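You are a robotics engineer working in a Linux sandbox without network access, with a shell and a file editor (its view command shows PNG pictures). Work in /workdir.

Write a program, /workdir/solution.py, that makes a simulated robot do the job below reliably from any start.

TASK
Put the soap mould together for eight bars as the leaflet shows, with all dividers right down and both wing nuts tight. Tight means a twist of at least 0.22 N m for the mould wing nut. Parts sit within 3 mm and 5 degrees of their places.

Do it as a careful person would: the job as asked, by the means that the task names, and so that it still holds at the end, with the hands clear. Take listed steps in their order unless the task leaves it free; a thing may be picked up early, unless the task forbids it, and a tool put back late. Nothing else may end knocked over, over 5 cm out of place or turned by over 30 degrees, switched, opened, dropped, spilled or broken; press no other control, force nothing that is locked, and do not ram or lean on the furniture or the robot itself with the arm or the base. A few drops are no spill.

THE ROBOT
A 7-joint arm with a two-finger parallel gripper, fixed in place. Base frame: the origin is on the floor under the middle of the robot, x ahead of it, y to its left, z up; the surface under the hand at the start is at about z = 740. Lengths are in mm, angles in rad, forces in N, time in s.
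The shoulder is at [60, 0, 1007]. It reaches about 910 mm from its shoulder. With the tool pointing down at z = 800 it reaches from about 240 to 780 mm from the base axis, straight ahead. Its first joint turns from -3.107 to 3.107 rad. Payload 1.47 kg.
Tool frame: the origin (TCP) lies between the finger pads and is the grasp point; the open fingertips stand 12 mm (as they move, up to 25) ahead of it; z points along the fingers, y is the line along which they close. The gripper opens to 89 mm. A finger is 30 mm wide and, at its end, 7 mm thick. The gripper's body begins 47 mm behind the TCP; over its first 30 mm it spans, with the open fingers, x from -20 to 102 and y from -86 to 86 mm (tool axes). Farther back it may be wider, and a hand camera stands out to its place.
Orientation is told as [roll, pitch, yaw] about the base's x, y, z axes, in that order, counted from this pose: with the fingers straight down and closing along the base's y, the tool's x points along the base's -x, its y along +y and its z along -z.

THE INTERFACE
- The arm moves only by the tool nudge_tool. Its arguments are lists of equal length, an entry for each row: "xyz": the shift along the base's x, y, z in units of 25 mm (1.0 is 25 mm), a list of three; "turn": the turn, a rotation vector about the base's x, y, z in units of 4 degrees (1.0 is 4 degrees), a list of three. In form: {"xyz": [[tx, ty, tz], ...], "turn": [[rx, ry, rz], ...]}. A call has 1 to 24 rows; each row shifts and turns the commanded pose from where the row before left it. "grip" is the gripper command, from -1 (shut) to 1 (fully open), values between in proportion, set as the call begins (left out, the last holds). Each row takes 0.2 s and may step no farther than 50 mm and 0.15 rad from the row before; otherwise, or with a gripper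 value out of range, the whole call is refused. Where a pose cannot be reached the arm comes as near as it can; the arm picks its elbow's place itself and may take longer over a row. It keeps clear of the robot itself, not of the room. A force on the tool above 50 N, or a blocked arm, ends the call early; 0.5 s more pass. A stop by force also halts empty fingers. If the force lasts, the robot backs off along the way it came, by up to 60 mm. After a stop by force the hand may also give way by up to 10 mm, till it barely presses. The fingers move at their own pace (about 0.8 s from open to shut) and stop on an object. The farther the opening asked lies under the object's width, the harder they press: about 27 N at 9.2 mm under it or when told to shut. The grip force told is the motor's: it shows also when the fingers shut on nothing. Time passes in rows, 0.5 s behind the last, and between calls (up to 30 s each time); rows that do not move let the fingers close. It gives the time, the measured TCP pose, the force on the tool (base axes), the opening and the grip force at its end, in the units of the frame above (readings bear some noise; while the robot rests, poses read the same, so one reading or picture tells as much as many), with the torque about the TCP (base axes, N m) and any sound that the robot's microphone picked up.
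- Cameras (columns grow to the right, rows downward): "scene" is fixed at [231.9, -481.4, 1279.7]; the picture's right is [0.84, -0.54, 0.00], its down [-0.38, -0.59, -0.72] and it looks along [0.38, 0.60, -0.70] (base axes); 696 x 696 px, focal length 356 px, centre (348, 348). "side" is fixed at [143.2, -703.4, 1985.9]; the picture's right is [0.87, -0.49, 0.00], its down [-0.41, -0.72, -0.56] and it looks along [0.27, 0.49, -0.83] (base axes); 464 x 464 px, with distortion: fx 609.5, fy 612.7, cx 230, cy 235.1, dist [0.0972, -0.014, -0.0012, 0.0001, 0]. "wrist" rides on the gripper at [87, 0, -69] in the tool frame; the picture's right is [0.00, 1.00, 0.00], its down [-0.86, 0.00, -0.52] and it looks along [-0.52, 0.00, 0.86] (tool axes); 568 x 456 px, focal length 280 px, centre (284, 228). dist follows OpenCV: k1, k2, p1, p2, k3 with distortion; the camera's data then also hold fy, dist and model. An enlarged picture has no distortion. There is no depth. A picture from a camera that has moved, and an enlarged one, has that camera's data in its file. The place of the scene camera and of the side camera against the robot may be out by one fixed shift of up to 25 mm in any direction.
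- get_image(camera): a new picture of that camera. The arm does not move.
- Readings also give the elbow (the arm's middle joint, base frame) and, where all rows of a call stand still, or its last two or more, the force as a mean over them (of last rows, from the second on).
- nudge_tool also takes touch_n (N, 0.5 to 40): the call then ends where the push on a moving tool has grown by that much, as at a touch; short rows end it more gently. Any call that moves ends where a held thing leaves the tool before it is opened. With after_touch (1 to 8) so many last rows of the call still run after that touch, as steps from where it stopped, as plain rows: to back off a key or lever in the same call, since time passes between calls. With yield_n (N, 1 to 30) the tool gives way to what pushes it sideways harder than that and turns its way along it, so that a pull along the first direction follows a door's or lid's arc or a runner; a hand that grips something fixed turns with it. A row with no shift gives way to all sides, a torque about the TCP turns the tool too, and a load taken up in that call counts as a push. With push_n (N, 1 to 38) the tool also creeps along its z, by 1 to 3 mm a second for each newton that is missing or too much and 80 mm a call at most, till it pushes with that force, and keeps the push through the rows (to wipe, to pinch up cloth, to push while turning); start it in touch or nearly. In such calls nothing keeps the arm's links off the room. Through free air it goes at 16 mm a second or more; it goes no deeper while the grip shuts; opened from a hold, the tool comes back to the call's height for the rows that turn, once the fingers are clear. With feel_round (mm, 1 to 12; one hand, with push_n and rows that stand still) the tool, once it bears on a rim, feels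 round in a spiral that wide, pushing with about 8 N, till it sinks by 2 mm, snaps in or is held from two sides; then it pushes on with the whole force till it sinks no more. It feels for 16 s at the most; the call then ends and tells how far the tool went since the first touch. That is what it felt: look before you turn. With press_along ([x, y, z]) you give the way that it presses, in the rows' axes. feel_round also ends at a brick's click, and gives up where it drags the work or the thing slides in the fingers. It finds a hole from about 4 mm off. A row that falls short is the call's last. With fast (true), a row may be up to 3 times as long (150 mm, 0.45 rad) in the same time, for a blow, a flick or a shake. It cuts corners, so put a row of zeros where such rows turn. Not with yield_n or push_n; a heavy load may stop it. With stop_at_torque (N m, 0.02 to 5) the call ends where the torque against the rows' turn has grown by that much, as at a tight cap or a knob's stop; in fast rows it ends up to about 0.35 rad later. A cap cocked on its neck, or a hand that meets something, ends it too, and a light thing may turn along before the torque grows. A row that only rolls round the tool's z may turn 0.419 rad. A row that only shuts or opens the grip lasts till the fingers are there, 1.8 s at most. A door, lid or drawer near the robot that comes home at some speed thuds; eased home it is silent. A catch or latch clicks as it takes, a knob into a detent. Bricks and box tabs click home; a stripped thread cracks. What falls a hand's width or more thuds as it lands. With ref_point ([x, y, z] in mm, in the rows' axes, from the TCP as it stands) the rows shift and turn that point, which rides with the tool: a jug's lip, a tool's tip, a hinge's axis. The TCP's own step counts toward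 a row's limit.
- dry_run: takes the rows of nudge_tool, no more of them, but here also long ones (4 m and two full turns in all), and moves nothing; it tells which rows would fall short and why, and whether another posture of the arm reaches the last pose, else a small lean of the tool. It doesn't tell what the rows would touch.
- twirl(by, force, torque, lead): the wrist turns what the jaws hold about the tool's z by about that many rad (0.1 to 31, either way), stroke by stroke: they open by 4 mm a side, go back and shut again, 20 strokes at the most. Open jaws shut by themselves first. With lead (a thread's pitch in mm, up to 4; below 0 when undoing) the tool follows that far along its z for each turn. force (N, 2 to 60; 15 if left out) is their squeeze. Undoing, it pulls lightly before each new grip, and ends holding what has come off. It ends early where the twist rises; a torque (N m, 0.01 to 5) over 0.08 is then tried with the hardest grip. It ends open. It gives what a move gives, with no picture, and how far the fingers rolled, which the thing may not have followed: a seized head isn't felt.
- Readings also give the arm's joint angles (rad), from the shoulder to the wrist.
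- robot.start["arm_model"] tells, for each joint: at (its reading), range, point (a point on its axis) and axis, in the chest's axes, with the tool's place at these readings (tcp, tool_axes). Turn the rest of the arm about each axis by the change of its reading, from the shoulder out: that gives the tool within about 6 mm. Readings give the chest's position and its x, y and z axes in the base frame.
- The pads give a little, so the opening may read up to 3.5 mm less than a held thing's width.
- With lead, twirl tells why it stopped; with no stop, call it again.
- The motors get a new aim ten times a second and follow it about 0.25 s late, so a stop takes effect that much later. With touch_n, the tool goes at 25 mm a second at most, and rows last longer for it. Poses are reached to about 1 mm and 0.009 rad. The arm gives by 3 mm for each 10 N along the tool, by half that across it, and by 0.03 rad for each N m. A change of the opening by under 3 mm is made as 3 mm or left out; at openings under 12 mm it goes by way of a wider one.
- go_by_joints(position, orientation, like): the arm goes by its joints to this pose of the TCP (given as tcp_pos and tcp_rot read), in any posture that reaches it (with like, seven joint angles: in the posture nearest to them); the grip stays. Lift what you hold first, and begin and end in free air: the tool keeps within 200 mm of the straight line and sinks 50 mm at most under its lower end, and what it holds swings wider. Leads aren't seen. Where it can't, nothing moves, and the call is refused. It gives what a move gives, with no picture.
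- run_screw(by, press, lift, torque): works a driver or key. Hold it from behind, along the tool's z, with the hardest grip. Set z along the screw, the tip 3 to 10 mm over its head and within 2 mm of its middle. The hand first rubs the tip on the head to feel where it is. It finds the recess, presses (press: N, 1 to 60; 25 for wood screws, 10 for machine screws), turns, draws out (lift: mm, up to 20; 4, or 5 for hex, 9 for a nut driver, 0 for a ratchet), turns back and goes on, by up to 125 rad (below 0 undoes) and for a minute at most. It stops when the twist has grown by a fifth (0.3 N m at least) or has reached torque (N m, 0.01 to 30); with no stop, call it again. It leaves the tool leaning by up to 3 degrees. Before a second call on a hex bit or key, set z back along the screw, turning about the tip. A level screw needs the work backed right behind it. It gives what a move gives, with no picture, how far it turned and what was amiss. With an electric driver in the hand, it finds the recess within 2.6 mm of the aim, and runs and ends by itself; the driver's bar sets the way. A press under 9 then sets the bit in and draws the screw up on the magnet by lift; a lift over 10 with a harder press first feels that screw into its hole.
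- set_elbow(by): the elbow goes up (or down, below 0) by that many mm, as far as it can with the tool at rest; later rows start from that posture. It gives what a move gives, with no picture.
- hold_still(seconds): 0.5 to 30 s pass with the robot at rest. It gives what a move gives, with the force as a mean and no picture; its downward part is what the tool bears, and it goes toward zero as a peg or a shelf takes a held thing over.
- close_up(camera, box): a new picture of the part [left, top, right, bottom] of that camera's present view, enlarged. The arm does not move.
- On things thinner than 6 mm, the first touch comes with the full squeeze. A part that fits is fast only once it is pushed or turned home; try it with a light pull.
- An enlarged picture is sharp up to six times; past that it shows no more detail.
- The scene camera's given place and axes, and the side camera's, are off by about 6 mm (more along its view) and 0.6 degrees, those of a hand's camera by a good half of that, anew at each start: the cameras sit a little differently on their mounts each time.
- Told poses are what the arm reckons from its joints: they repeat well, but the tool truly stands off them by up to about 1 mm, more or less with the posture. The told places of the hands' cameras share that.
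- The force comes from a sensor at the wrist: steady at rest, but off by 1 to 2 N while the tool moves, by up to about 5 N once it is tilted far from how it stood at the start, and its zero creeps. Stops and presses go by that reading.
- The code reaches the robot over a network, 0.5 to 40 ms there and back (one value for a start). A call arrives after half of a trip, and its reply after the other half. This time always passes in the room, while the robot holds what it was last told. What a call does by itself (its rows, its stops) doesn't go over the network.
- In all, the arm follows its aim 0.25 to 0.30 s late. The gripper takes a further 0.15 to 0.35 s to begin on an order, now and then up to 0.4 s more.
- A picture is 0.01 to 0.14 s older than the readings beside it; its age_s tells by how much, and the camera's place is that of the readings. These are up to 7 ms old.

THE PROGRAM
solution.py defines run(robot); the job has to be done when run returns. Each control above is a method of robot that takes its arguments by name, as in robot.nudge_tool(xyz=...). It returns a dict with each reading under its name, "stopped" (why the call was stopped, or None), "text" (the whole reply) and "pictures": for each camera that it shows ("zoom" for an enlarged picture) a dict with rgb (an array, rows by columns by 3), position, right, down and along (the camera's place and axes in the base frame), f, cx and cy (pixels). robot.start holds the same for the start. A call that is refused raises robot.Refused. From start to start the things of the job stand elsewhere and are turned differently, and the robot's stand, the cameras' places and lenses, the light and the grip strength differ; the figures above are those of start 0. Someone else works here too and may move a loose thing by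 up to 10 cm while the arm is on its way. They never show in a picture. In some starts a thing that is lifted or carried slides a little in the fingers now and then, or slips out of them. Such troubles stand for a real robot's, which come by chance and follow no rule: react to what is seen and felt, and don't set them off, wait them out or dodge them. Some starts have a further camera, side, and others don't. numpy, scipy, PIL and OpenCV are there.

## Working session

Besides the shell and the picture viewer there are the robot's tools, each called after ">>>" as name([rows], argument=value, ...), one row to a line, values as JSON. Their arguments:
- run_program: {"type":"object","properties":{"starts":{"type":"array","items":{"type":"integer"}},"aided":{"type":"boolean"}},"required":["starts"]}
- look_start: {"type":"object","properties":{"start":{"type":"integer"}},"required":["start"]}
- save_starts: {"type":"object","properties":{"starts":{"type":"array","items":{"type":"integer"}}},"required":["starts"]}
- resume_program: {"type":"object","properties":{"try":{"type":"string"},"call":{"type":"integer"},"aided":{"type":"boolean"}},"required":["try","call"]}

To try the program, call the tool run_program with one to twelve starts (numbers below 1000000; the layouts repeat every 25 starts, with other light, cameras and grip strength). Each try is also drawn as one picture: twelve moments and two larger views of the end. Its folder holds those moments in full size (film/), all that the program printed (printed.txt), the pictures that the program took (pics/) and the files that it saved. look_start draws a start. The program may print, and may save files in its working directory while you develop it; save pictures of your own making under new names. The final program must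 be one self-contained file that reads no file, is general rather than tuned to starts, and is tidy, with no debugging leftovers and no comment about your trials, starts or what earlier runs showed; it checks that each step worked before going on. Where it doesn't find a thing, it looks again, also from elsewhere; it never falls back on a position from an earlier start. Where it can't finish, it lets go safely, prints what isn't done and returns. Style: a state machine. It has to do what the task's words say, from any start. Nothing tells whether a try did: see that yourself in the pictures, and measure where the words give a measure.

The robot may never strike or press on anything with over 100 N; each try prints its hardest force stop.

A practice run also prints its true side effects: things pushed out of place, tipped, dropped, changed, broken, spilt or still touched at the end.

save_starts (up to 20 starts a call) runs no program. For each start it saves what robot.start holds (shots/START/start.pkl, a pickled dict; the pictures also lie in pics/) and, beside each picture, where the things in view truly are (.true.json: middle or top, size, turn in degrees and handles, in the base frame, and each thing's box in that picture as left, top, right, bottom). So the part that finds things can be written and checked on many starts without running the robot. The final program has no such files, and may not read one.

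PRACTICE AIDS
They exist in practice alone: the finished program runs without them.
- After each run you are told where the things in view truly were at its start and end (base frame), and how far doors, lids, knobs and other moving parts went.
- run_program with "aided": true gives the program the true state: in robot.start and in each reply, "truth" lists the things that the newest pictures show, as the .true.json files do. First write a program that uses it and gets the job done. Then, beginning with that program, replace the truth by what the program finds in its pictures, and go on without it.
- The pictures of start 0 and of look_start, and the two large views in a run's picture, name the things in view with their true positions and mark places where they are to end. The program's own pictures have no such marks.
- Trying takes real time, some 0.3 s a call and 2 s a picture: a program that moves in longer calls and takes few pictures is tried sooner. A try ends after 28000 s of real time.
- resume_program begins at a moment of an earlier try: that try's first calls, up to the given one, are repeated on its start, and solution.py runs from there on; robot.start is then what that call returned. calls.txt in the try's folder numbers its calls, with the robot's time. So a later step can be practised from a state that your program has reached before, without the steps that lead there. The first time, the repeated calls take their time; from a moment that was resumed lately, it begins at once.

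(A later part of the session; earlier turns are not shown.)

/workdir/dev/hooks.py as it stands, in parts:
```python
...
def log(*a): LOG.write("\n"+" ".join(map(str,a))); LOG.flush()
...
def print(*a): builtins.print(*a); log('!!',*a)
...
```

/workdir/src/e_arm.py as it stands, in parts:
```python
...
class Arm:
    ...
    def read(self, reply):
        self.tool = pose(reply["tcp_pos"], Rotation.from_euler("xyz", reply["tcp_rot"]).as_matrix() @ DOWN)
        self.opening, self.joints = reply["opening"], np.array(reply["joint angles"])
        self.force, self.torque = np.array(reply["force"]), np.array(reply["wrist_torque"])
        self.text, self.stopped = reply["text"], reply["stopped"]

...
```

```bash
cd /workdir && cat src/e_arm.py src/f_plan_nut.py
```

```text
# ---------------------------------------------------------------- the arm

DOWN = np.diag([-1.0, 1.0, -1.0])
FULL_OPENING = 88.8
CAMERA_TILT = 31.1 * DEG
LEAST_BEND, MOST_TWIST, EASY_STRETCH = 0.15, 2.95, 220.0


def tool_axes(yaw, pitch=0.0, roll=0.0):
    """Fingers down with the camera's side towards `yaw`; a positive pitch swings the fingertips that way."""
    return rot(EZ * (yaw + math.pi)) @ DOWN @ rot(EY * pitch) @ rot(EX * roll)


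class Trouble(Exception):
    """A step did not go as planned."""


class Arm:
    """Moves the tool along rows and keeps the newest readings."""

    def __init__(self, robot):
        self.robot = robot
        self.holding, self.out_of_reach = False, []
        self.read(robot.start)
        self.aim = self.tool.copy()
        model = robot.start["arm_model"]
        chest = np.array(robot.start["chest position"], float)
        self.zero, self.limits = np.array(model["at"]), np.array(model["range"])
        self.pivots, self.hinges = np.array(model["point"]) + chest, unit(model["axis"])
        self.zero_tool = pose(np.array(model["tcp"]) + chest,
                              Rotation.from_matrix(np.array(model["tool_axes"]).T).as_matrix())
        self.shoulder, elbow, wrist = self.pivots[[1, 3, 5]]
        self.upper_arm, self.forearm = norm(elbow - self.shoulder), norm(wrist - elbow)
        self.forearm_kink = math.acos(abs(unit(wrist - elbow) @ self.hinges[4]))
        in_tool = apply(inv(self.zero_tool), wrist)
        self.wrist_back, self.wrist_aside = -in_tool[2], norm(in_tool[:2])

    def read(self, reply):
        self.tool = pose(reply["tcp_pos"], Rotation.from_euler("xyz", reply["tcp_rot"]).as_matrix() @ DOWN)
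        self.opening, self.joints = reply["opening"], np.array(reply["joint angles"])
        self.force, self.torque = np.array(reply["force"]), np.array(reply["wrist_torque"])
        self.text, self.stopped = reply["text"], reply["stopped"]

    # -- what the arm can do; these take one pose or a stack of poses

    def to_wrist(self, tool):
        return tool[..., :3, 3] - self.wrist_back * tool[..., :3, 2] - self.shoulder

    def stretch(self, tool):
        """The distance that upper arm and forearm have to span."""
        fingers, to_wrist = tool[..., :3, 2], self.to_wrist(tool)
        return np.hypot(dot(to_wrist, fingers), norm(np.cross(to_wrist, fingers)) - self.wrist_aside)

    def spare_reach(self, tool):
        """By how much the arm is short of being stretched, or of being folded up, at this pose."""
        stretch, to_wrist = self.stretch(tool), self.to_wrist(tool)
        to_camera = tool[..., :2, :] @ np.r_[HAND_BOXES[4].mean(axis=0), 1] - self.shoulder[:2]
        return np.min([self.upper_arm + self.forearm - stretch, stretch - 140, norm(to_wrist[..., :2]) - 160,
                       norm(to_camera) - 150], axis=0)

    def bearing(self, point):
        return np.arctan2(point[..., 1] - self.shoulder[1], point[..., 0] - self.shoulder[0])

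    def heading(self, tool):
        """The hand's turn against the arm: 0 with the camera on the outer side; the wrist cannot pass pi."""
        yaw = np.arctan2(tool[..., 1, 0] + tool[..., 0, 1], tool[..., 0, 0] - tool[..., 1, 1])
        return wrap(yaw - self.bearing(tool[..., :3, 3]))

    def wrist(self, tool):
        """With the elbow up: how far the wrist is from straightening or bending back, and its last joint's turn."""
        (across, closing, fingers), to_wrist = np.moveaxis(tool[..., :3, :3], -1, 0), self.to_wrist(tool)
        out = unit(to_wrist * (1, 1, 0))
        to_wrist = to_wrist - self.wrist_aside * unit(out - dot(out, fingers)[..., None] * fingers)
        out, distance = unit(to_wrist * (1, 1, 0)), norm(to_wrist)
        cosine = (self.forearm ** 2 + distance ** 2 - self.upper_arm ** 2) / (2 * self.forearm * distance)
        slope = np.arcsin(to_wrist[..., 2] / distance) - np.arccos(np.clip(cosine, -1, 1)) - self.forearm_kink
        forearm, under = (np.cos(angle)[..., None] * out + np.sin(angle)[..., None] * EZ
                          for angle in (slope, slope - math.pi / 2))
        heading, twist = self.heading(tool), np.arctan2(dot(forearm, closing), dot(forearm, across))
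        return dot(fingers, under) + 0.8 * np.abs(dot(fingers, np.cross(EZ, out))), heading + wrap(twist - heading)

    def forward(self, joints):
        frame, pivots, hinges = np.eye(4), [], []
        for pivot, hinge, angle in zip(self.pivots, self.hinges, joints - self.zero):
            pivots.append(apply(frame, pivot))
            hinges.append(frame[:3, :3] @ hinge)
            frame = frame @ shift(*pivot) @ spin(hinge * angle) @ shift(*-pivot)
        return frame @ self.zero_tool, np.array(pivots), np.array(hinges)

    def easy_posture(self, tool):
        """Joint angles for the pose, with the elbow up over the line from shoulder to hand."""
        joints = np.array([self.bearing(tool[:3, 3]), 0.1, 0, 1.9, 0, 1.2, -self.heading(tool)])
        freedom = np.array([1, 1, 0.15, 1, 1, 1, 1])
        for _ in range(60):
            reached, pivots, hinges = self.forward(joints)
            error = np.r_[tool[:3, 3] - reached[:3, 3], 300 * rot_vector(tool[:3, :3] @ reached[:3, :3].T)]
            if norm(error) < 0.5:
                break
            slope = np.r_[np.cross(hinges, reached[:3, 3] - pivots).T, 300 * hinges.T] * freedom
            step = freedom * (slope.T @ np.linalg.solve(slope @ slope.T + 50 * np.eye(6), error))
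            joints = np.clip(joints + step * min(1, 0.4 / np.abs(step).max()), *self.limits.T)
        return joints

    # -- moving

    @staticmethod
    def rows(start, poses):
        """The steps from pose to pose. The robot rounds each shift to 0.1 mm, so the poses are put on that grid."""
        frames = np.array([start] + poses)
        turns = rot_vector(frames[1:, :3, :3] @ np.swapaxes(frames[:-1, :3, :3], 1, 2))
        return {"xyz": (np.diff(frames[:, :3, 3].round(1), axis=0) / 25).tolist(), "turn": (turns / (4 * DEG)).tolist()}

    def follow(self, poses, **options):
        """Sends one row for each pose. Gives False where the way was ended early."""
        for first in range(0, len(poses), 24):
            way = [self.aim] + poses[first:first + 24]
            rows = self.rows(way[0], way[1:])
            self.read(self.robot.nudge_tool(**rows, **options))
            self.aim = way[-1].copy()
            distance, angle = gap(self.aim, self.tool)
            if "out of reach" in self.text and (distance > 2.5 or angle > 0.03):
                self.aim = self.tool.copy()
                self.out_of_reach.append(poses[-1])
                raise Trouble("the arm falls short of a pose")
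            if self.stopped and "on the row's line" in self.stopped:
                row = int(re.search(r"row (\d+)", self.stopped)[1]) - 1
                along = unit(rows["xyz"][row])
                self.aim = shift(*along * (along @ (self.tool - way[row])[:3, 3])) @ way[row]
            elif self.stopped:
                self.aim = self.tool.copy()
            if self.holding and (self.opening < 1.2 or "left the tool" in (self.stopped or "")):
                self.holding = False
                raise Trouble("the part has left the fingers")
            if self.stopped:
                return False
        return True

    def between(self, start, target, step=40.0, turn=0.12):
        distance, angle = gap(start, target)
        count = max(1, math.ceil(max(distance / step, angle / turn)))
        return [blend(start, target, (k + 1) / count) for k in range(count)]

    def line(self, *targets, step=40.0, turn=0.12, **options):
        poses = []
        for start, target in zip((self.aim,) + targets, targets):
            poses += self.between(start, target, step, turn)
        return self.follow(poses, **options)

    def polar(self, tool):
        """Bearing, distance and height of a pose, the hand's heading and its lean."""
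        bearing, heading = self.bearing(tool[:3, 3]), self.heading(tool)
        lean = rot_vector(tool_axes(bearing + heading).T @ tool[:3, :3])
        return np.r_[bearing, norm(tool[:2, 3] - self.shoulder[:2]), tool[2, 3], heading, lean]

    def from_polar(self, values):
        bearing, distance, height, heading = values[:4]
        position = self.shoulder[:2] + distance * np.array([math.cos(bearing), math.sin(bearing)])
        return pose(np.r_[position, height], tool_axes(bearing + heading) @ rot(values[4:]))

    def eased(self, values, spare=8):
        """The pose of these polar values, drawn in and leaning less as far as the arm's reach and its wrist ask."""
        values = values.copy()
        for _ in range(150):
            tool = self.from_polar(values)
            bend, twist = self.wrist(tool)
            if self.spare_reach(tool) < spare:
                values = max((values + step * np.eye(7)[1] for step in (-2, 2)),
                             key=lambda option: self.spare_reach(self.from_polar(option)))
            elif (bend < LEAST_BEND or abs(twist) > MOST_TWIST) and norm(values[4:]) > 0.02:
                values[4:] *= 0.95
            else:
                break
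        return tool

    def route(self, target, height, distances):
        """A way up to the height, round the shoulder within these distances, and out again to over the target."""
        first, last = self.polar(self.aim), self.polar(target)
        first[2], last[2] = max(first[2], height), max(last[2], height)
        stations = [first, last]
        if abs(first[0] - last[0]) > 0.15 or abs(first[3] - last[3]) > 0.3:
            stations[1:1] = first.copy(), last.copy()
            for station in stations[1:3]:
                station[1] = np.clip(station[1], *distances)
        way = [first]
        for start, stop in zip(stations, stations[1:]):
            count = math.ceil(np.max(np.abs(stop - start) / (0.07, 40, 40, 0.12, 0.1, 0.1, 0.1)))
            way += [start + (stop - start) * (k + 1) / count for k in range(count)]
        return [self.eased(values) for values in way]

    def travel(self, way, target):
        if not self.line(*way, step=48, turn=0.145):
            raise Trouble("the way was blocked: " + self.stopped)
        if abs(self.joints[2]) > 0.3 and target[2, 2] < -0.8:
            self.read(self.robot.set_elbow(by=100))
            self.aim = self.tool.copy()
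        if not self.line(target, step=20):
            raise Trouble("the way down was blocked: " + self.stopped)
        distance, angle = gap(target, self.tool)
        if distance > 0.9 or angle > 0.012:
            self.aim = pose(blend(target, self.tool, 0.6)[:3, 3], (self.tool if angle > 0.012 else target)[:3, :3])
            self.line(target)

    def settle(self, target, tolerance=0.4):
        """Goes to the pose and takes out what the readings show to be left over, sideways."""
        aim = target
        for _ in range(3):
            self.line(aim)
            error = target[:3, 3] - self.tool[:3, 3]
            if norm(error[:2]) < tolerance:
                break
            aim = shift(*np.clip(0.6 * error, -0.5, 0.5)) @ aim

    def lower(self, depth, force, step=1.0):
        """Goes straight down until it touches with this force; tells whether it did."""
        return not self.line(shift(z=-depth) @ self.aim, step=step, touch_n=force)

    def press(self):
        """Bears down on what it has just touched; gives the height at which that holds it."""
        self.line(shift(z=-2) @ self.aim, step=1)
        return self.tool[2, 3]

    def unwind(self, bearing):
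        """Rises and goes by the joints into the easy posture at this bearing."""
        height = 1130 if self.holding else 1080
        raised = self.eased(self.polar(shift(z=max(0.0, height - 20 - self.aim[2, 3])) @ self.aim), 20)
        self.read(self.robot.nudge_tool(**self.rows(self.aim, self.between(self.aim, raised)[:24])))
        target = self.from_polar(np.array([bearing, 420, height, 0, 0, 0, 0]))
        orientation = Rotation.from_matrix(target[:3, :3] @ DOWN).as_euler("xyz")
        self.aim = self.tool.copy()
        with contextlib.suppress(self.robot.Refused):
            self.read(self.robot.go_by_joints(position=target[:3, 3].tolist(), orientation=orientation.tolist(),
                                              like=self.easy_posture(target).tolist()))
            self.aim = self.tool.copy() if self.stopped else target

    def ease_joints(self):
        """Unwinds an arm whose elbow has swung far aside or whose wrist has turned over."""
        if np.any(np.abs(self.joints[[2, 4, 6]]) > (1.25, 2.2, 3)) or self.joints[5] < 0:
            self.unwind(self.bearing(self.tool[:3, 3]))

    def grip(self, opening):
        self.follow([self.aim], grip=float(np.clip(2 * opening / FULL_OPENING - 1, -1, 1)))

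    def rest(self, seconds=0.5):
        self.read(self.robot.hold_still(seconds=seconds))

    def look(self, window=None):
        """A picture of the wrist camera, or an enlarged one of a window of it."""
        if window is None:
            picture = self.robot.get_image(camera="wrist")["pictures"]["wrist"]
        else:
            picture = self.robot.close_up(camera="wrist", box=[int(edge) for edge in window])["pictures"]["zoom"]
        return View(picture, self.tool.copy(), self.opening)


# ---------------------------------------------------------------- planning for the wing nuts

STAND_UP_PITCH = 63 * DEG


@dataclass
class NutGrasp:
    """How a nut is taken, and whether it can be screwed on that way or has to be set down again."""
    tool: np.ndarray
    width: float
    for_screwing: bool
    play: float = 5.0

    @property
    def opening(self):
        return self.width + 2 * self.play


def stands(frame):
    return frame[2, 2] > math.cos(12 * DEG)


def nut_grasps(frame):
    """Ways to take a nut from where it rests, with their cost."""
    level = apply(frame, np.concatenate(NUT_PIECES))[:, 2].min()
    holds = [(EX, TIP_HEIGHT, WING_SPAN), (EY, 5.0, 2 * HUB_RADIUS) if stands(frame) else (EZ, NUT.middle[2], NUT.size[2])]
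    for (across, height, width), flip, pitch, roll, aside in itertools.product(
            holds, (-1, 1), (0, -3, -10, 10, -20, 20, -30, 30), (0, -7, 7), (0, -7, 7, -11, 11, -14, 14)):
        closing, point = frame[:3, :3] @ across, apply(frame, (0, 0, height))
        flat, droop = closing * (1, 1, 0), max(0.0, width / 2 * abs(closing[2]) - 1.3) * (across is EX)
        if norm(flat) < 0.88:
            continue
        width *= norm(flat) if across is EX else 1
        axes = tool_axes(math.atan2(flat[1], flat[0]) + flip * math.pi / 2, pitch * DEG, roll * DEG)
        axes = rot(0.07 * np.cross(flat, closing)) @ axes
        for_screwing = across is EY and pitch == roll == aside == 0
        for_tipping = across is EX and aside == -7 and pitch <= 0 and axes[:, 0] @ frame[:3, 2] > 0.7
        cost = 0 if for_screwing or for_tipping else 8 + abs(aside) / 2
        tool = pose(point - axes @ (aside, 0, fingertip_reach(width)), axes)
        lowest = apply(tool, corners(box(-15.5, 15.5, -width / 2 - 7, width / 2 + 7, 0, fingertip_reach(width))))
        depth = (lowest[:, 2].min() - level) / -axes[2, 2]
        if depth - droop > 1.8:
            cost += abs(pitch + 2) / 6 + abs(roll) / 4 + max(0.0, 4 - depth + droop)
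            for play in (5.0, 2.5):
                yield cost + 5 - play, NutGrasp(tool @ shift(z=depth), width, for_screwing, play)


def plan_nut_grasp(arm, nut, things, shunned, like=None):
    """The best way to take the nut, or None; a way `like` an earlier one is preferred. Each miss asks for more room."""
    around, options = [thing for thing in things if thing not in (nut, TABLE)], []
    for cost, grasp in nut_grasps(nut.pose):
        cost += 6 * sum(distance < 6 and angle < 8 * DEG for distance, angle in (gap(grasp.tool, tool) for tool in shunned))
        options.append((cost + strain(arm, grasp.tool, 40) + (0 if like is None else gap(like, grasp.tool)[1] / 3), grasp))
    for cost, grasp in sorted(options, key=lambda option: option[0]):
        if cost < math.inf and min(hand_clearance(shift(z=rise) @ grasp.tool, grasp.opening, around)
                                   for rise in (2.5, 30)) > 1.5 + 2 * len(shunned):
            return grasp
    return None


def plan_nut_rest(arm, nut, things):
    """The tool's pose that sets the held nut down on a free spot: tipped up onto its hub, or level."""
    around = [thing for thing in things if thing not in (nut, TABLE)]
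    here, hub_stands_out, options = arm.aim @ nut.pose, nut.pose[0, 3] < -16, []
    for spot, heading in itertools.product(table_spots(arm, things), np.arange(-105, 106, 15) * DEG):
        axes = tool_axes(arm.bearing(spot) + heading)
        if hub_stands_out and tool_axes(0, STAND_UP_PITCH)[2] @ nut.pose[:3, 2] > math.cos(36 * DEG) > here[2, 2]:
            axes = axes @ rot(EY * STAND_UP_PITCH)
        else:
            axis = axes @ nut.pose[:3, 2]
            wanted = EZ if here[2, 2] > 0.7 else unit(axis * (1, 1, 0))
            axes = rot(unit(np.cross(axis, wanted)) * math.acos(min(axis @ wanted, 1))) @ axes
        tool = set_down(pose(spot, axes @ nut.pose[:3, :3]), TABLE_Z) @ inv(nut.pose)
        options.append((strain(arm, tool, 40) + norm(spot[:2] - here[:2, 3]) / 150 + abs(norm(spot[:2]) - 540) / 150
                        + abs(heading - arm.heading(arm.aim)) / 3, tool))

    def crowding(tool):
        room = min(hand_clearance(tool, 60, around), clearance(tool @ nut.pose, NUT.solids, around) - 30)
        return max(0, 50 - room) / 10 if room > 10 else math.inf
    return cheapest(options, crowding)
```

```bash
cd /workdir && W=230 ./lg runs/036_start83 | sed -n '1118,1215p;1256,1266p'
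```

```text
 nut fit [122, 123] 0.89 [444.07 -270.17 740.24 | -0.87 -1.51 159.99] 
== take_nut #801
 #802 n1 grip=-0.42 p 444.2 -269.8 804.9 F 0.9 -0.4 0.1 M 0.10 0.13 -0.01 o25.6 e 0.4 0.6 -0.1
 #803 n2 p 444.4 -269.7 789.4 F 1.0 -0.5 0.1 M 0.10 0.15 -0.01 o25.6 e 0.2 0.6 0.4
 #804 s by=100 p 444.5 -269.9 789.3 F 1.1 -0.3 0.1 M 0.09 0.14 -0.01 o25.6 
 #805 n1 p 444.4 -269.8 789.1 F 1.0 -0.4 0.1 M 0.10 0.13 -0.01 o25.6 e 0.2 0.5 0.1
 #806 n7 touch=5 p 443.8 -270.5 767.0 F 1.1 0.0 0.2 M 0.02 0.15 -0.02 o25.6 e -0.4 -0.2 -1.0
 #807 n1 p 443.8 -270.5 766.4 F 1.0 -0.2 0.2 M 0.06 0.14 -0.01 o25.6 e -0.4 -0.2 -0.6
 #808 n1 p 443.9 -270.5 766.6 F 1.0 -0.2 0.2 M 0.05 0.14 -0.02 o25.6 e -0.5 -0.3 -0.7
 #809 n9 touch=3 p 443.8 -270.4 765.3 F 0.9 -0.3 0.3 M 0.07 0.14 -0.01 o25.6 TOUCH6: e -0.6 -0.2 0.0
 #810 n1 p 443.8 -270.6 766.1 F 1.0 -0.3 0.2 M 0.08 0.13 -0.02 o25.6 e -0.6 -0.4 -0.4
 #811 n1 grip=-1.0 p 443.9 -270.6 766.2 F 1.0 -0.2 0.2 M 0.05 0.13 -0.02 o15.6 e -0.5 -0.4 -0.3
 #812 n5 touch=15 p 443.9 -270.1 796.6 F 0.9 -0.1 -0.2 M 0.05 0.11 0.00 o15.6 e -0.5 0.1 0.1
 nut fit [124] 0.87 [-2.54 0.02 28.45 | 179.08 1.71 -179.73] held
== carry_nut #813
 #814 n8 p 444.0 -270.3 1109.8 F 0.6 -0.7 0.3 M 0.14 0.07 -0.02 o15.6 
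 #816 n24 p 660.1 17.5 965.8 F 1.0 -0.5 0.0 M 0.10 0.13 0.00 o15.6 
 #817 n12 p 601.1 230.6 882.3 F 1.0 -0.2 0.5 M 0.07 0.13 -0.01 o15.6 e 0.3 0.5 0.1
 #818 s by=100 p 601.3 230.1 882.2 F 0.7 -0.5 0.4 M 0.10 0.08 -0.01 o15.6 
 #819 n1 p 600.4 230.2 869.3 F 0.6 -0.1 0.3 M 0.05 0.07 -0.01 o15.6 e -0.4 0.1 -0.2
 fit v[125] B 32/32 e0 d[-0.9 0.14 0.24 0.07 0.05 0.02]
 fit v[125] B 33/33 e1 d[0.24 0.48 -0.3 -0.02 -0.01 -0.05]; LS 64/67 e6 d[0.75 -0.55 0.01 0.01 0 0.01]; LS 91/99 e9 d[-0.01 0 0 -0.02 0 0.09]; SE 48/51 e12 d[-0.06 0.07 -0.03 0 0 -0.05]; SE 0/0 e0 d[0. 0 0. 0 0. 0.]; LD 83/89 e9 d
 nut fit [126] 0.88 [-3.48 0.45 29.10 | 179.35 2.29 -178.10] held
 #822 n1 p 600.3 230.1 864.4 F 0.9 -0.2 -0.1 M 0.09 0.12 0.00 o15.6 e -0.2 0.1 0.2
 #823 n12 touch=3 p 600.5 230.0 859.1 F 1.0 -0.4 0.1 M 0.07 0.12 -0.01 o15.6 TOUCH8: e -0.0 -0.0 0.0
 #824 n1 p 600.3 230.2 864.7 F 0.9 -0.5 -0.1 M 0.11 0.10 -0.01 o15.6 e -0.2 0.2 0.5
 #825 n1 p 599.7 229.2 864.4 F 0.9 -0.3 0.1 M 0.08 0.12 0.00 o15.6 e 0.2 -0.6 0.2
 #826 n12 touch=3 p 599.2 229.4 859.0 F 0.6 -0.5 0.8 M 0.07 0.11 -0.02 o15.6 TOUCH11: e -0.3 -0.4 0.0
 #827 n1 p 598.9 229.7 864.6 F 0.9 -0.3 0.1 M 0.08 0.12 -0.02 o15.6 e -0.6 -0.1 0.4
 #828 n1 p 599.9 228.6 864.2 F 0.9 -0.3 0.2 M 0.07 0.11 -0.01 o15.6 e -0.3 -0.4 0.0
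 #829 n12 touch=3 p 599.8 228.6 859.1 F 0.7 -0.5 0.8 M 0.08 0.12 -0.01 o15.6 TOUCH11: e -0.4 -0.4 0.0
 #830 n1 p 599.7 228.7 864.4 F 1.0 -0.2 -0.1 M 0.06 0.13 -0.01 o15.6 e -0.5 -0.3 0.2
 #831 n1 p 601.3 229.2 864.1 F 0.9 -0.4 0.1 M 0.08 0.12 -0.02 o15.6 e 0.0 -0.0 -0.1
 #832 n12 touch=3 p 601.0 229.2 859.0 F 0.8 -0.7 0.7 M 0.09 0.15 -0.02 o15.6 TOUCH11: e -0.3 -0.0 0.0
 #833 n1 p 600.7 229.1 864.7 F 1.0 -0.5 0.0 M 0.09 0.14 -0.02 o15.6 e -0.6 -0.1 0.5
 #834 n1 p 601.6 230.0 864.4 F 0.9 -0.3 -0.1 M 0.08 0.10 -0.02 o15.6 e -0.0 -0.3 0.2
 #835 n12 touch=3 p 601.2 230.0 859.2 F 0.6 -0.7 0.8 M 0.09 0.10 -0.02 o15.6 TOUCH11: e -0.4 -0.3 0.0
 #836 n1 p 602.1 230.6 864.3 F 0.9 -0.3 0.0 M 0.07 0.11 -0.02 o15.6 e 0.5 0.3 0.1
 #837 n1 p 600.7 231.3 863.8 F 0.9 -0.4 0.0 M 0.10 0.11 -0.03 o15.6 e -0.1 0.2 -0.4
 #838 n12 touch=3 p 600.6 231.4 859.3 F 0.8 -0.4 0.6 M 0.05 0.13 -0.02 o15.6 TOUCH11: e -0.2 0.3 0.0
 #839 n1 p 600.6 231.3 864.2 F 0.9 -0.5 -0.1 M 0.09 0.12 -0.01 o15.6 e -0.2 0.2 0.0
 #840 n1 p 599.8 230.5 864.3 F 1.0 -0.4 0.0 M 0.07 0.14 -0.01 o15.6 e 0.0 -0.3 0.1
 #841 n12 touch=3 p 599.8 230.6 859.2 F 0.7 -0.3 0.8 M 0.04 0.12 -0.01 o15.6 TOUCH11: e 0.0 -0.2 0.0
 #842 n1 p 599.5 230.4 864.3 F 0.9 -0.4 -0.1 M 0.08 0.11 -0.02 o15.6 e -0.3 -0.4 0.1
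 #843 n1 p 598.6 229.6 864.3 F 0.8 -0.4 0.1 M 0.09 0.11 -0.02 o15.6 e 0.1 0.0 0.1
 #844 n12 touch=3 p 598.1 229.9 859.1 F 0.8 -0.5 0.8 M 0.07 0.15 -0.02 o15.6 TOUCH11: e -0.4 0.3 0.0
 #845 n1 p 598.0 229.9 864.5 F 0.9 -0.3 0.0 M 0.07 0.13 -0.02 o15.6 e -0.5 0.3 0.3
 #846 n1 p 599.7 228.3 864.3 F 1.0 -0.4 0.1 M 0.09 0.13 -0.02 o15.6 e 0.4 -0.1 0.1
 #847 n12 touch=3 p 599.0 228.6 859.2 F 0.7 -0.7 0.6 M 0.11 0.12 -0.02 o15.6 TOUCH11: e -0.3 0.2 0.0
 #848 n1 p 598.8 228.1 864.3 F 0.7 -0.5 -0.1 M 0.09 0.09 -0.01 o15.6 e -0.5 -0.3 0.1
 #849 n1 p 600.2 228.3 864.2 F 0.9 -0.5 -0.1 M 0.10 0.12 -0.01 o15.6 e -0.5 0.3 0.0
 #850 n12 touch=3 p 600.3 228.6 859.0 F 0.8 -0.6 0.7 M 0.08 0.16 -0.01 o15.6 TOUCH10: e -0.4 0.6 0.0
 #851 n1 p 600.6 227.4 864.4 F 0.9 -0.4 -0.1 M 0.09 0.12 -0.01 o15.6 e -0.1 -0.6 0.2
 #852 n1 p 601.7 228.5 864.5 F 0.9 -0.5 0.0 M 0.11 0.13 -0.01 o15.6 e -0.3 -0.0 0.3
 #853 n12 touch=3 p 601.7 228.7 859.2 F 0.7 -0.4 0.7 M 0.07 0.13 -0.01 o15.6 TOUCH11: e -0.3 0.2 0.0
 #854 n1 p 601.3 228.3 864.4 F 1.1 -0.4 -0.2 M 0.10 0.14 -0.01 o15.6 e -0.7 -0.2 0.2
 #855 n1 p 602.4 229.5 864.5 F 1.0 -0.5 0.0 M 0.11 0.13 -0.02 o15.6 e -0.2 -0.3 0.3
 #856 n12 touch=3 p 602.6 229.6 859.2 F 0.8 -0.7 0.9 M 0.09 0.14 -0.01 o15.6 TOUCH10: e -0.0 -0.2 0.0
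 #857 n1 p 602.4 229.4 864.4 F 1.0 -0.6 -0.2 M 0.11 0.13 -0.01 o15.6 e -0.2 -0.4 0.2
 #858 n1 p 602.2 230.9 864.3 F 0.8 -0.7 0.0 M 0.13 0.10 -0.01 o15.6 e -0.1 -0.3 0.1
 #859 n12 touch=3 p 602.3 231.1 859.2 F 0.9 -0.5 0.8 M 0.10 0.14 -0.01 o15.6 TOUCH11: e 0.0 -0.1 0.0
 #860 n1 p 601.7 231.2 864.4 F 1.1 -0.6 0.1 M 0.13 0.15 -0.01 o15.6 e -0.6 0.0 0.2
 #861 n1 p 600.9 232.0 864.5 F 1.0 -0.4 -0.1 M 0.09 0.12 -0.02 o15.6 e -0.2 -0.0 0.3
 #862 n12 touch=3 p 601.1 231.6 859.2 F 0.9 -0.5 0.8 M 0.08 0.14 0.00 o15.6 TOUCH11: e -0.0 -0.4 0.0
 #863 n1 p 600.9 231.7 864.4 F 1.1 -0.6 0.0 M 0.12 0.16 -0.01 o15.6 e -0.2 -0.3 0.2
 #864 n1 p 599.6 232.0 863.9 F 1.0 -0.4 0.1 M 0.09 0.14 -0.02 o15.6 e -0.1 0.0 -0.3
 #865 n12 touch=3 p 599.6 232.0 859.1 F 0.9 -0.7 0.9 M 0.12 0.15 -0.01 o15.6 TOUCH10: e -0.1 0.0 0.0
 #866 n1 p 599.7 232.0 864.2 F 1.0 -0.6 0.1 M 0.12 0.13 -0.02 o15.6 e 0.0 0.0 0.0
 #867 n1 p 598.8 231.2 864.2 F 1.0 -0.4 0.0 M 0.08 0.14 0.00 o15.6 e 0.1 0.2 0.0
 #868 n12 touch=3 p 598.4 231.1 858.9 F 0.8 -0.4 0.7 M 0.09 0.11 -0.01 o15.6 TOUCH10: e -0.2 0.1 0.0
 #869 n1 p 598.6 231.1 864.0 F 1.0 -0.4 -0.1 M 0.10 0.14 0.00 o15.6 e -0.1 0.1 -0.2
!! Setback: the wing nut does not find its stud
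== recover #869
 #870 h secon=0.5 p 598.5 231.3 863.9 F 1.0 -0.4 0.0 M 0.10 0.15 0.00 o15.6 
 #871 n15 touch=8 p 598.3 231.4 924.8 F 0.9 -0.5 0.1 M 0.11 0.11 -0.01 o15.6 e -0.4 0.4 0.6
== put_nut_down #871
 #872 n5 p 598.3 230.8 1110.0 F 1.1 -0.2 -0.1 M 0.05 0.15 -0.01 o15.6 
 #874 n13 p 486.4 422.5 962.8 F 0.8 -0.2 0.9 M 0.05 0.14 0.01 o15.6 out of reach, approached as far as the arm can: row 8 (row 8: joint 1 at its end (1 is at the shoulder); short by 6.0 mm and 0.0 rad)
!! Setback: the arm falls short of a pose
== recover #874
 #875 h secon=0.5 p 486.4 422.6 961.4 F 0.8 -0.5 0.4 M 0.11 0.11 -0.01 o15.6 
 #876 n15 touch=8 p 492.9 415.5 1001.7 F 0.8 -0.4 0.2 M 0.09 0.13 -0.01 o15.6 out of reach, approached as far as the arm can: row 14 (row 14: joint 1 at its end (1 is at the shoulder); short by 3.0 mm and 0.0 rad)
!! Setback: the arm falls short of a pose
== break_out #876
 #877 n3 p 493.6 414.9 1006.4 F 0.7 -0.5 0.4 M 0.12 0.09 -0.01 o15.6 out of reach, approached as far as the arm can: row 1 (row 1: joint 1 at its end (1 is at the shoulder); short by 31.0 mm and 0.0 rad)
== recover #878
 #879 h secon=0.5 p 493.6 414.9 1006.1 F 0.9 -0.4 0.4 M 0.09 0.13 -0.01 o15.6 
 #880 n16 touch=8 p 494.4 413.9 1010.8 F 0.8 -0.4 0.3 M 0.08 0.11 -0.01 o15.6 out of reach, approached as far as the arm can: row 2 (row 2: joint 1 at its end (1 is at the shoulder); short by 3.0 mm and 0.0 rad)
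!! Setback: the arm falls short of a pose
== break_out #880
 #881 n3 p 495.0 412.2 1015.2 F 1.1 -0.5 0.4 M 0.10 0.13 0.00 o15.6 out of reach, approached as far as the arm can: row 1 (row 1: joint 1 at its end (1 is at the shoulder); short by 29.0 mm and 0.0 rad)
== recover #882
 #883 h secon=0.5 p 495.0 412.3 1015.2 F 1.1 -0.5 0.4 M 0.11 0.14 0.00 o15.6 
 #884 n15 touch=8 p 495.2 411.7 1020.0 F 0.9 -0.4 0.3 M 0.10 0.13 0.01 o15.6 out of reach, approached as far as the arm can: row 2 (row 2: joint 1 at its end (1 is at the shoulder); short by 4.0 mm and 0.0 rad)
!! Setback: the arm falls short of a pose
== break_out #884
 #885 n3 p 496.1 411.2 1023.2 F 1.1 -0.4 0.3 M 0.09 0.14 -0.01 o15.6 out of reach, approached as far as the arm can: row 1 (row 1: joint 1 at its end (1 is at the shoulder); short by 26.0 mm and 0.0 rad)
== recover #886
 #913 n1 p 506.6 396.9 1079.9 F 1.2 -0.4 0.4 M 0.09 0.16 -0.01 o15.6 out of reach, approached as far as the arm can: row 1 (row 1: joint 1 at its end (1 is at the shoulder); short by 30.0 mm and 0.0 rad)
== recover #914
 #915 h secon=0.5 p 506.8 396.8 1080.5 F 1.1 -0.3 0.5 M 0.07 0.14 -0.01 o15.6 
 #916 n15 touch=8 p 509.3 394.7 1088.6 F 1.1 -0.5 0.3 M 0.10 0.14 -0.01 o15.6 out of reach, approached as far as the arm can: row 3 (row 3: joint 1 at its end (1 is at the shoulder); short by 4.0 mm and 0.0 rad)
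!! Setback: the arm falls short of a pose
== break_out #916
 #917 n1 p 509.5 394.1 1091.1 F 1.0 -0.2 0.5 M 0.05 0.12 0.00 o15.6 out of reach, approached as far as the arm can: row 1 (row 1: joint 1 at its end (1 is at the shoulder); short by 19.0 mm and 0.0 rad)
== recover #918
 #919 h secon=0.5 p 509.2 394.2 1091.0 F 1.1 -0.2 0.5 M 0.05 0.14 0.01 o15.6 
 #920 n15 touch=8 p 517.8 379.8 1135.5 F 1.0 -0.4 0.6 M 0.08 0.13 0.01 o15.6 e 8.3 -14.3 -15.6
== put_nut_down #920
```

```bash
cd /workdir && ls runs/036_start83 | head -20; grep -nE "go_by_joints" runs/036_start83/calls.txt | cut -c1-400 | head -30; sed -n '810,818p' runs/036_start83/calls.txt | cut -c1-300
```

```text
calls.txt
ck_102_carry.pkl
ck_1050_choose.pkl
ck_1050_study_nut.pkl
ck_1070_recover.pkl
ck_1074_search.pkl
ck_1091_choose.pkl
ck_1091_study_nut.pkl
ck_1106_recover.pkl
ck_1110_search.pkl
ck_1123_choose.pkl
ck_1123_study_nut.pkl
ck_1138_recover.pkl
ck_1142_search.pkl
ck_1156_choose.pkl
ck_1156_study_nut.pkl
ck_1168_choose.pkl
ck_1168_study_nut.pkl
ck_1172_search.pkl
ck_1189_choose.pkl
3:3 5.0 s go_by_joints
939:939 1472.8 s go_by_joints
810 1302.6 s nudge_tool
811 1303.9 s nudge_tool
812 1305.7 s nudge_tool
813 1305.7 s close_up
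814 1308.0 s nudge_tool
815 1313.5 s nudge_tool
816 1316.4 s nudge_tool
817 1317.7 s set_elbow
818 1318.6 s nudge_tool
```

```bash
cd /workdir && cat > /tmp/nd.py <<'E'
import re,glob,sys
for f in sorted(glob.glob('/workdir/runs/0[23][0-9]_*/log.txt')):
    if int(f.split('/')[3][:3])<27: continue
    L=open(f).read().split('\n'); i=0
    while i<len(L):
        if L[i].startswith('== carry_nut'):
            j=i+1
            while j<len(L) and not L[j].startswith('=='): j+=1
            blk=L[i:j]; zs=[]; fit=''
            for k,l in enumerate(blk):
                if 'nut fit' in l: fit=l.strip()[8:]
                if ' n12 touch=3' in l:
                    z0=float(blk[k-1].split(' p ')[1].split()[2])-float(blk[k-1].split(' e ')[1].split()[2]); z=float(l.split(' p ')[1].split()[2])
                    zs.append('%.1f'%(z0-2-z))
            if zs: print(f.split('/')[3],' '.join(zs),fit,L[j][3:14] if j<len(L) else '')
            i=j
        else: i+=1
E
python3 /tmp/nd.py | cut -c1-190
```

```text
028_start0 0.9 1.0 1.1 5.1 [82] 0.94 [-1.40 0.19 26.98 | -176.89 -2.21 177.43] held start_nut #
028_start11 1.1 1.0 2.1 5.0 [87] 0.91 [-1.31 0.23 27.63 | 178.78 -0.05 -178.54] held start_nut #
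028_start11 1.9 1.7 3.4 [92] 0.89 [-2.05 -0.10 28.17 | 178.48 1.07 -178.81] held start_nut #
028_start27 1.2 2.1 5.1 [70] 0.85 [-2.41 0.37 27.67 | 179.67 -0.12 173.23] held start_nut #
028_start27 2.6 5.2 [79] 0.92 [-1.74 0.02 27.71 | 178.89 0.28 -179.33] held start_nut #
028_start29 2.3 1.8 1.6 1.5 1.6 2.8 5.8 [71] 0.88 [-1.42 0.50 26.95 | -177.24 -0.50 173.92] held start_nut #
028_start29 1.2 1.1 1.2 1.2 1.1 1.2 5.2 [80] 0.90 [-1.92 0.61 27.01 | -177.11 -0.34 179.45] held start_nut #
028_start3 0.9 1.1 1.1 5.5 [70] 0.91 [-1.33 0.50 27.49 | -176.94 -0.44 178.76] held start_nut #
028_start3 2.2 0.8 4.8 [83] 0.90 [-1.19 0.03 27.13 | 177.63 -0.01 -177.94] held start_nut #
028_start30 2.8 2.2 2.2 2.2 2.3 3.3 6.1 [79] 0.88 [-1.49 -0.09 27.54 | -177.80 -1.24 177.04] held start_nut #
028_start30 4.9 [93] 0.89 [-1.12 0.58 27.31 | -176.83 -1.60 179.27] held start_nut #
028_start34 2.2 0.4 4.8 [70] 0.89 [-1.29 0.51 26.78 | -177.47 -1.11 178.95] held start_nut #
028_start7 1.2 0.5 0.6 5.0 [70] 0.93 [-0.98 0.03 26.99 | 177.80 -0.63 -178.25] held start_nut #
028_start7 2.8 1.3 2.6 5.3 [79] 0.92 [-1.33 0.14 27.20 | 178.30 -2.23 -178.01] held start_nut #
031_start2 2.5 3.6 [90] 0.87 [-1.85 0.18 27.53 | 178.72 -1.70 173.82] held start_nut #
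031_start2 2.4 6.6 [116] 0.91 [-2.39 0.09 27.73 | 178.58 -0.79 -178.14] held start_nut #
031_start31 4.5 [128] 0.90 [-0.51 0.21 27.16 | 178.04 -2.55 -178.26] held start_nut #
031_start31 3.7 [152] 0.92 [-0.74 0.16 26.62 | 178.46 -1.87 -178.06] held start_nut #
033_start26 1.4 1.4 1.4 1.3 1.1 1.2 1.3 1.3 3.4 [100] 0.88 [-2.09 0.00 27.48 | 178.31 0.83 -1.75] held start_nut #
033_start26 1.0 2.0 5.3 [112] 0.90 [-1.23 -0.41 27.23 | -179.08 -0.47 177.24] held start_nut #
033_start33 1.8 1.9 1.9 2.0 1.9 2.1 1.9 2.0 2.0 2.2 2.2 2.0 2.3 2.1 4.0 [120] 0.89 [-2.01 0.38 28.27 | -177.95 2.02 179.24] held start_nut #
033_start33 2.5 2.3 2.6 2.5 2.6 2.2 2.7 2.5 2.5 2.6 2.7 2.7 2.6 2.6 2.5 2.5 [140] 0.90 [-1.78 0.64 28.18 | -177.82 2.68 179.57] held recover #11
033_start33 2.2 2.2 2.4 2.5 2.4 2.3 2.5 2.3 2.4 2.3 2.3 2.4 2.3 2.4 2.6 3.4 [146] 0.89 [-2.87 0.80 28.19 | -176.94 2.21 -179.92] held start_nut #
033_start34 4.2 [81] 0.88 [-1.54 0.52 26.63 | -176.70 -1.63 178.85] held start_nut #
033_start34 1.8 1.3 5.2 [94] 0.88 [-2.03 -0.11 26.60 | -177.39 -0.51 176.55] held start_nut #
033_start53 4.1 [81] 0.91 [-1.33 0.26 26.67 | 177.18 -1.87 -176.20] held start_nut #
033_start53 0.6 0.7 2.2 4.8 [97] 0.89 [-0.90 0.14 26.81 | 177.39 -0.46 -177.26] held start_nut #
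033_start54 4.9 [116] 0.87 [-1.91 -0.41 26.73 | 177.62 -1.19 172.77] held start_nut #
033_start54 4.9 [149] 0.90 [-1.19 0.23 26.61 | 177.39 -1.83 -176.55] held start_nut #
034_start35 2.5 2.5 2.4 2.7 2.7 2.7 3.7 [146] 0.90 [-1.20 0.38 27.26 | -176.80 0.43 178.31] held start_nut #
034_start35 5.0 [158] 0.91 [-0.65 0.73 26.80 | -176.32 -0.76 179.22] held start_nut #
034_start50 1.4 1.6 0.8 0.9 1.0 4.7 [144] 0.92 [-1.56 0.02 26.42 | 177.47 -1.54 -177.41] held start_nut #
034_start50 -0.1 0.5 0.2 0.1 0.9 4.1 [157] 0.93 [-0.80 -0.09 26.27 | 177.46 -1.89 -178.08] held start_nut #
034_start50 3.8 [163] 0.94 [-0.71 -0.09 26.12 | 177.22 -1.91 -177.56] held start_nut #
034_start56 0.4 0.3 0.4 1.2 4.3 [105] 0.91 [-0.48 -0.08 26.73 | 178.25 0.26 -178.54] held start_nut #
034_start56 1.8 1.2 1.1 1.2 2.3 2.0 1.1 1.1 1.3 1.6 1.3 2.1 5.1 [114] 0.90 [-1.70 0.20 27.30 | -177.07 -0.54 178.08] held start_nut #
034_start57 1.9 1.8 1.8 2.1 2.1 1.8 3.1 2.0 2.0 2.1 1.9 2.1 1.7 2.1 3.4 [78] 0.90 [-1.64 -0.38 27.76 | 178.65 -0.89 170.93] held start_nut #
034_start57 1.7 1.6 1.9 1.8 2.0 1.6 5.9 [111] 0.91 [-2.49 0.00 27.96 | 178.61 1.46 -178.31] held start_nut #
034_start61 1.6 1.2 1.5 1.4 1.3 3.2 3.0 1.5 1.5 1.6 1.5 1.5 1.5 5.3 [117] 0.91 [-1.58 0.37 27.68 | -176.82 -0.75 178.19] held start_nut #
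035_start61 2.2 2.2 2.3 2.3 2.4 2.3 2.4 2.3 2.4 2.5 2.5 2.3 2.5 2.4 6.5 [89] 0.91 [-1.70 0.41 27.57 | -176.66 -0.02 178.33] held start_nut #
035_start61 1.5 1.5 1.5 1.7 1.5 1.6 1.6 1.7 1.9 1.7 1.8 1.8 1.7 1.7 5.7 [94] 0.91 [-1.80 0.63 27.49 | -176.73 0.32 179.08] held start_nut #
035_start76 1.6 2.5 5.3 [110] 0.89 [-1.24 0.16 26.75 | -177.47 -0.99 178.49] held start_nut #
035_start76 1.9 4.6 [126] 0.91 [-0.79 -0.38 26.15 | 177.63 1.80 -4.01] held start_nut #
035_start77 1.2 1.1 1.2 5.3 [125] 0.94 [-1.66 0.04 27.63 | -178.21 -0.32 177.92] held start_nut #
035_start77 1.0 0.9 0.7 0.8 5.1 [134] 0.91 [-1.88 0.18 27.42 | -177.86 -1.33 178.31] held start_nut #
035_start79 3.7 [83] 0.87 [-0.37 0.46 26.49 | 178.81 1.58 -177.42] held start_nut #
035_start79 4.6 [92] 0.89 [-1.54 0.46 27.06 | 178.16 -1.34 -176.50] held start_nut #
035_start84 1.2 1.6 1.3 1.0 1.0 1.1 2.3 1.6 1.3 1.2 1.2 1.3 1.0 1.1 2.9 5.3 [133] 0.89 [-1.58 0.62 27.44 | -176.76 1.44 178.78] held start_nut #
035_start84 1.4 1.7 1.5 1.5 1.7 1.4 3.3 [148] 0.90 [-1.73 0.66 27.88 | -177.18 2.28 179.57] held start_nut #
036_start100 1.0 1.9 1.1 1.1 1.1 1.2 2.3 1.7 1.0 1.0 1.0 1.1 1.1 1.3 1.4 5.2 [77] 0.89 [-1.75 -0.06 27.34 | 177.69 -0.43 -178.12] held start_nut #
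036_start100 4.1 [107] 0.93 [0.09 -0.09 26.35 | -176.97 -2.71 176.23] held start_nut #
036_start102 1.2 2.3 5.3 [103] 0.90 [-2.09 0.06 27.60 | 178.04 -0.19 -178.89] held start_nut #
036_start102 5.0 [119] 0.90 [-2.11 0.03 26.85 | -179.01 -0.43 -6.32] held start_nut #
036_start106 2.3 2.5 2.5 2.5 2.5 2.4 2.5 2.3 6.4 [143] 0.90 [-2.26 0.42 28.56 | -177.98 1.22 178.55] held start_nut #
036_start106 1.5 5.0 [159] 0.92 [-1.46 0.21 27.72 | -177.97 -0.41 177.92] held start_nut #
036_start109 1.8 2.0 1.9 5.9 [108] 0.90 [-2.85 0.42 27.82 | 179.19 -0.29 -177.03] held start_nut #
036_start109 3.2 3.2 3.2 3.1 3.3 3.5 [117] 0.90 [-3.90 0.01 28.45 | 178.47 1.82 -178.45] held start_nut #
036_start110 2.6 2.7 2.8 2.6 2.5 2.8 2.5 2.5 2.7 2.8 2.9 2.9 2.8 2.9 2.8 2.8 [112] 0.90 [-2.17 -0.07 27.89 | -178.12 -1.24 178.05] held recover #76
036_start110 2.1 2.0 2.3 2.1 2.2 2.3 2.5 2.2 2.4 2.1 2.5 2.4 2.2 2.3 2.3 3.2 [118] 0.91 [-1.55 0.07 27.53 | 176.98 2.29 -2.24] held recover #84
036_start110 1.3 1.5 1.4 1.6 1.7 1.7 3.2 1.8 1.8 1.8 1.7 2.0 1.9 1.8 2.5 5.9 [124] 0.86 [-1.37 -0.45 27.00 | -178.25 -2.03 -177.46] held start_nut #
036_start110 1.3 1.3 1.2 1.4 1.2 2.1 5.2 [136] 0.90 [-2.44 0.55 27.74 | -177.33 -1.68 -179.96] held start_nut #
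036_start55 2.3 1.8 3.4 [192] 0.89 [-1.84 0.67 27.30 | -177.38 -1.16 -172.11] held start_nut #
036_start55 1.8 2.0 2.1 2.1 2.2 2.0 2.0 2.2 2.2 2.1 2.1 6.3 [201] 0.86 [-1.54 0.12 27.14 | -176.29 -1.04 -176.80] held start_nut #
036_start78 0.9 0.8 0.9 1.0 1.0 0.8 4.9 [161] 0.90 [-2.24 0.70 27.23 | -175.71 -0.28 178.45] held start_nut #
036_start78 3.2 2.9 2.0 2.0 2.8 6.0 [170] 0.88 [-0.94 0.57 26.77 | -175.62 -0.01 -176.38] held start_nut #
036_start83 3.1 3.2 3.1 3.2 3.0 2.9 3.0 3.1 3.0 3.2 3.0 3.0 3.0 3.0 3.1 3.3 [126] 0.88 [-3.48 0.45 29.10 | 179.35 2.29 -178.10] held recover #86
036_start83 3.4 [132] 0.89 [-3.28 0.37 28.91 | -179.42 -1.80 2.05] held start_nut #
036_start83 2.5 2.9 2.5 2.8 2.4 2.7 2.7 2.6 2.7 2.7 2.9 2.9 2.8 2.8 2.6 3.0 [172] 0.89 [-3.66 0.17 29.11 | 179.42 2.37 -178.97] held recover #13
036_start83 3.2 3.0 3.3 3.1 3.2 3.2 3.2 3.3 3.3 3.5 [205] 0.89 [-3.37 0.06 29.10 | -178.65 -2.53 1.32] held start_nut #
036_start83 3.4 [211] 0.89 [-3.44 0.12 29.47 | -179.17 -2.70 1.08] held start_nut #
```

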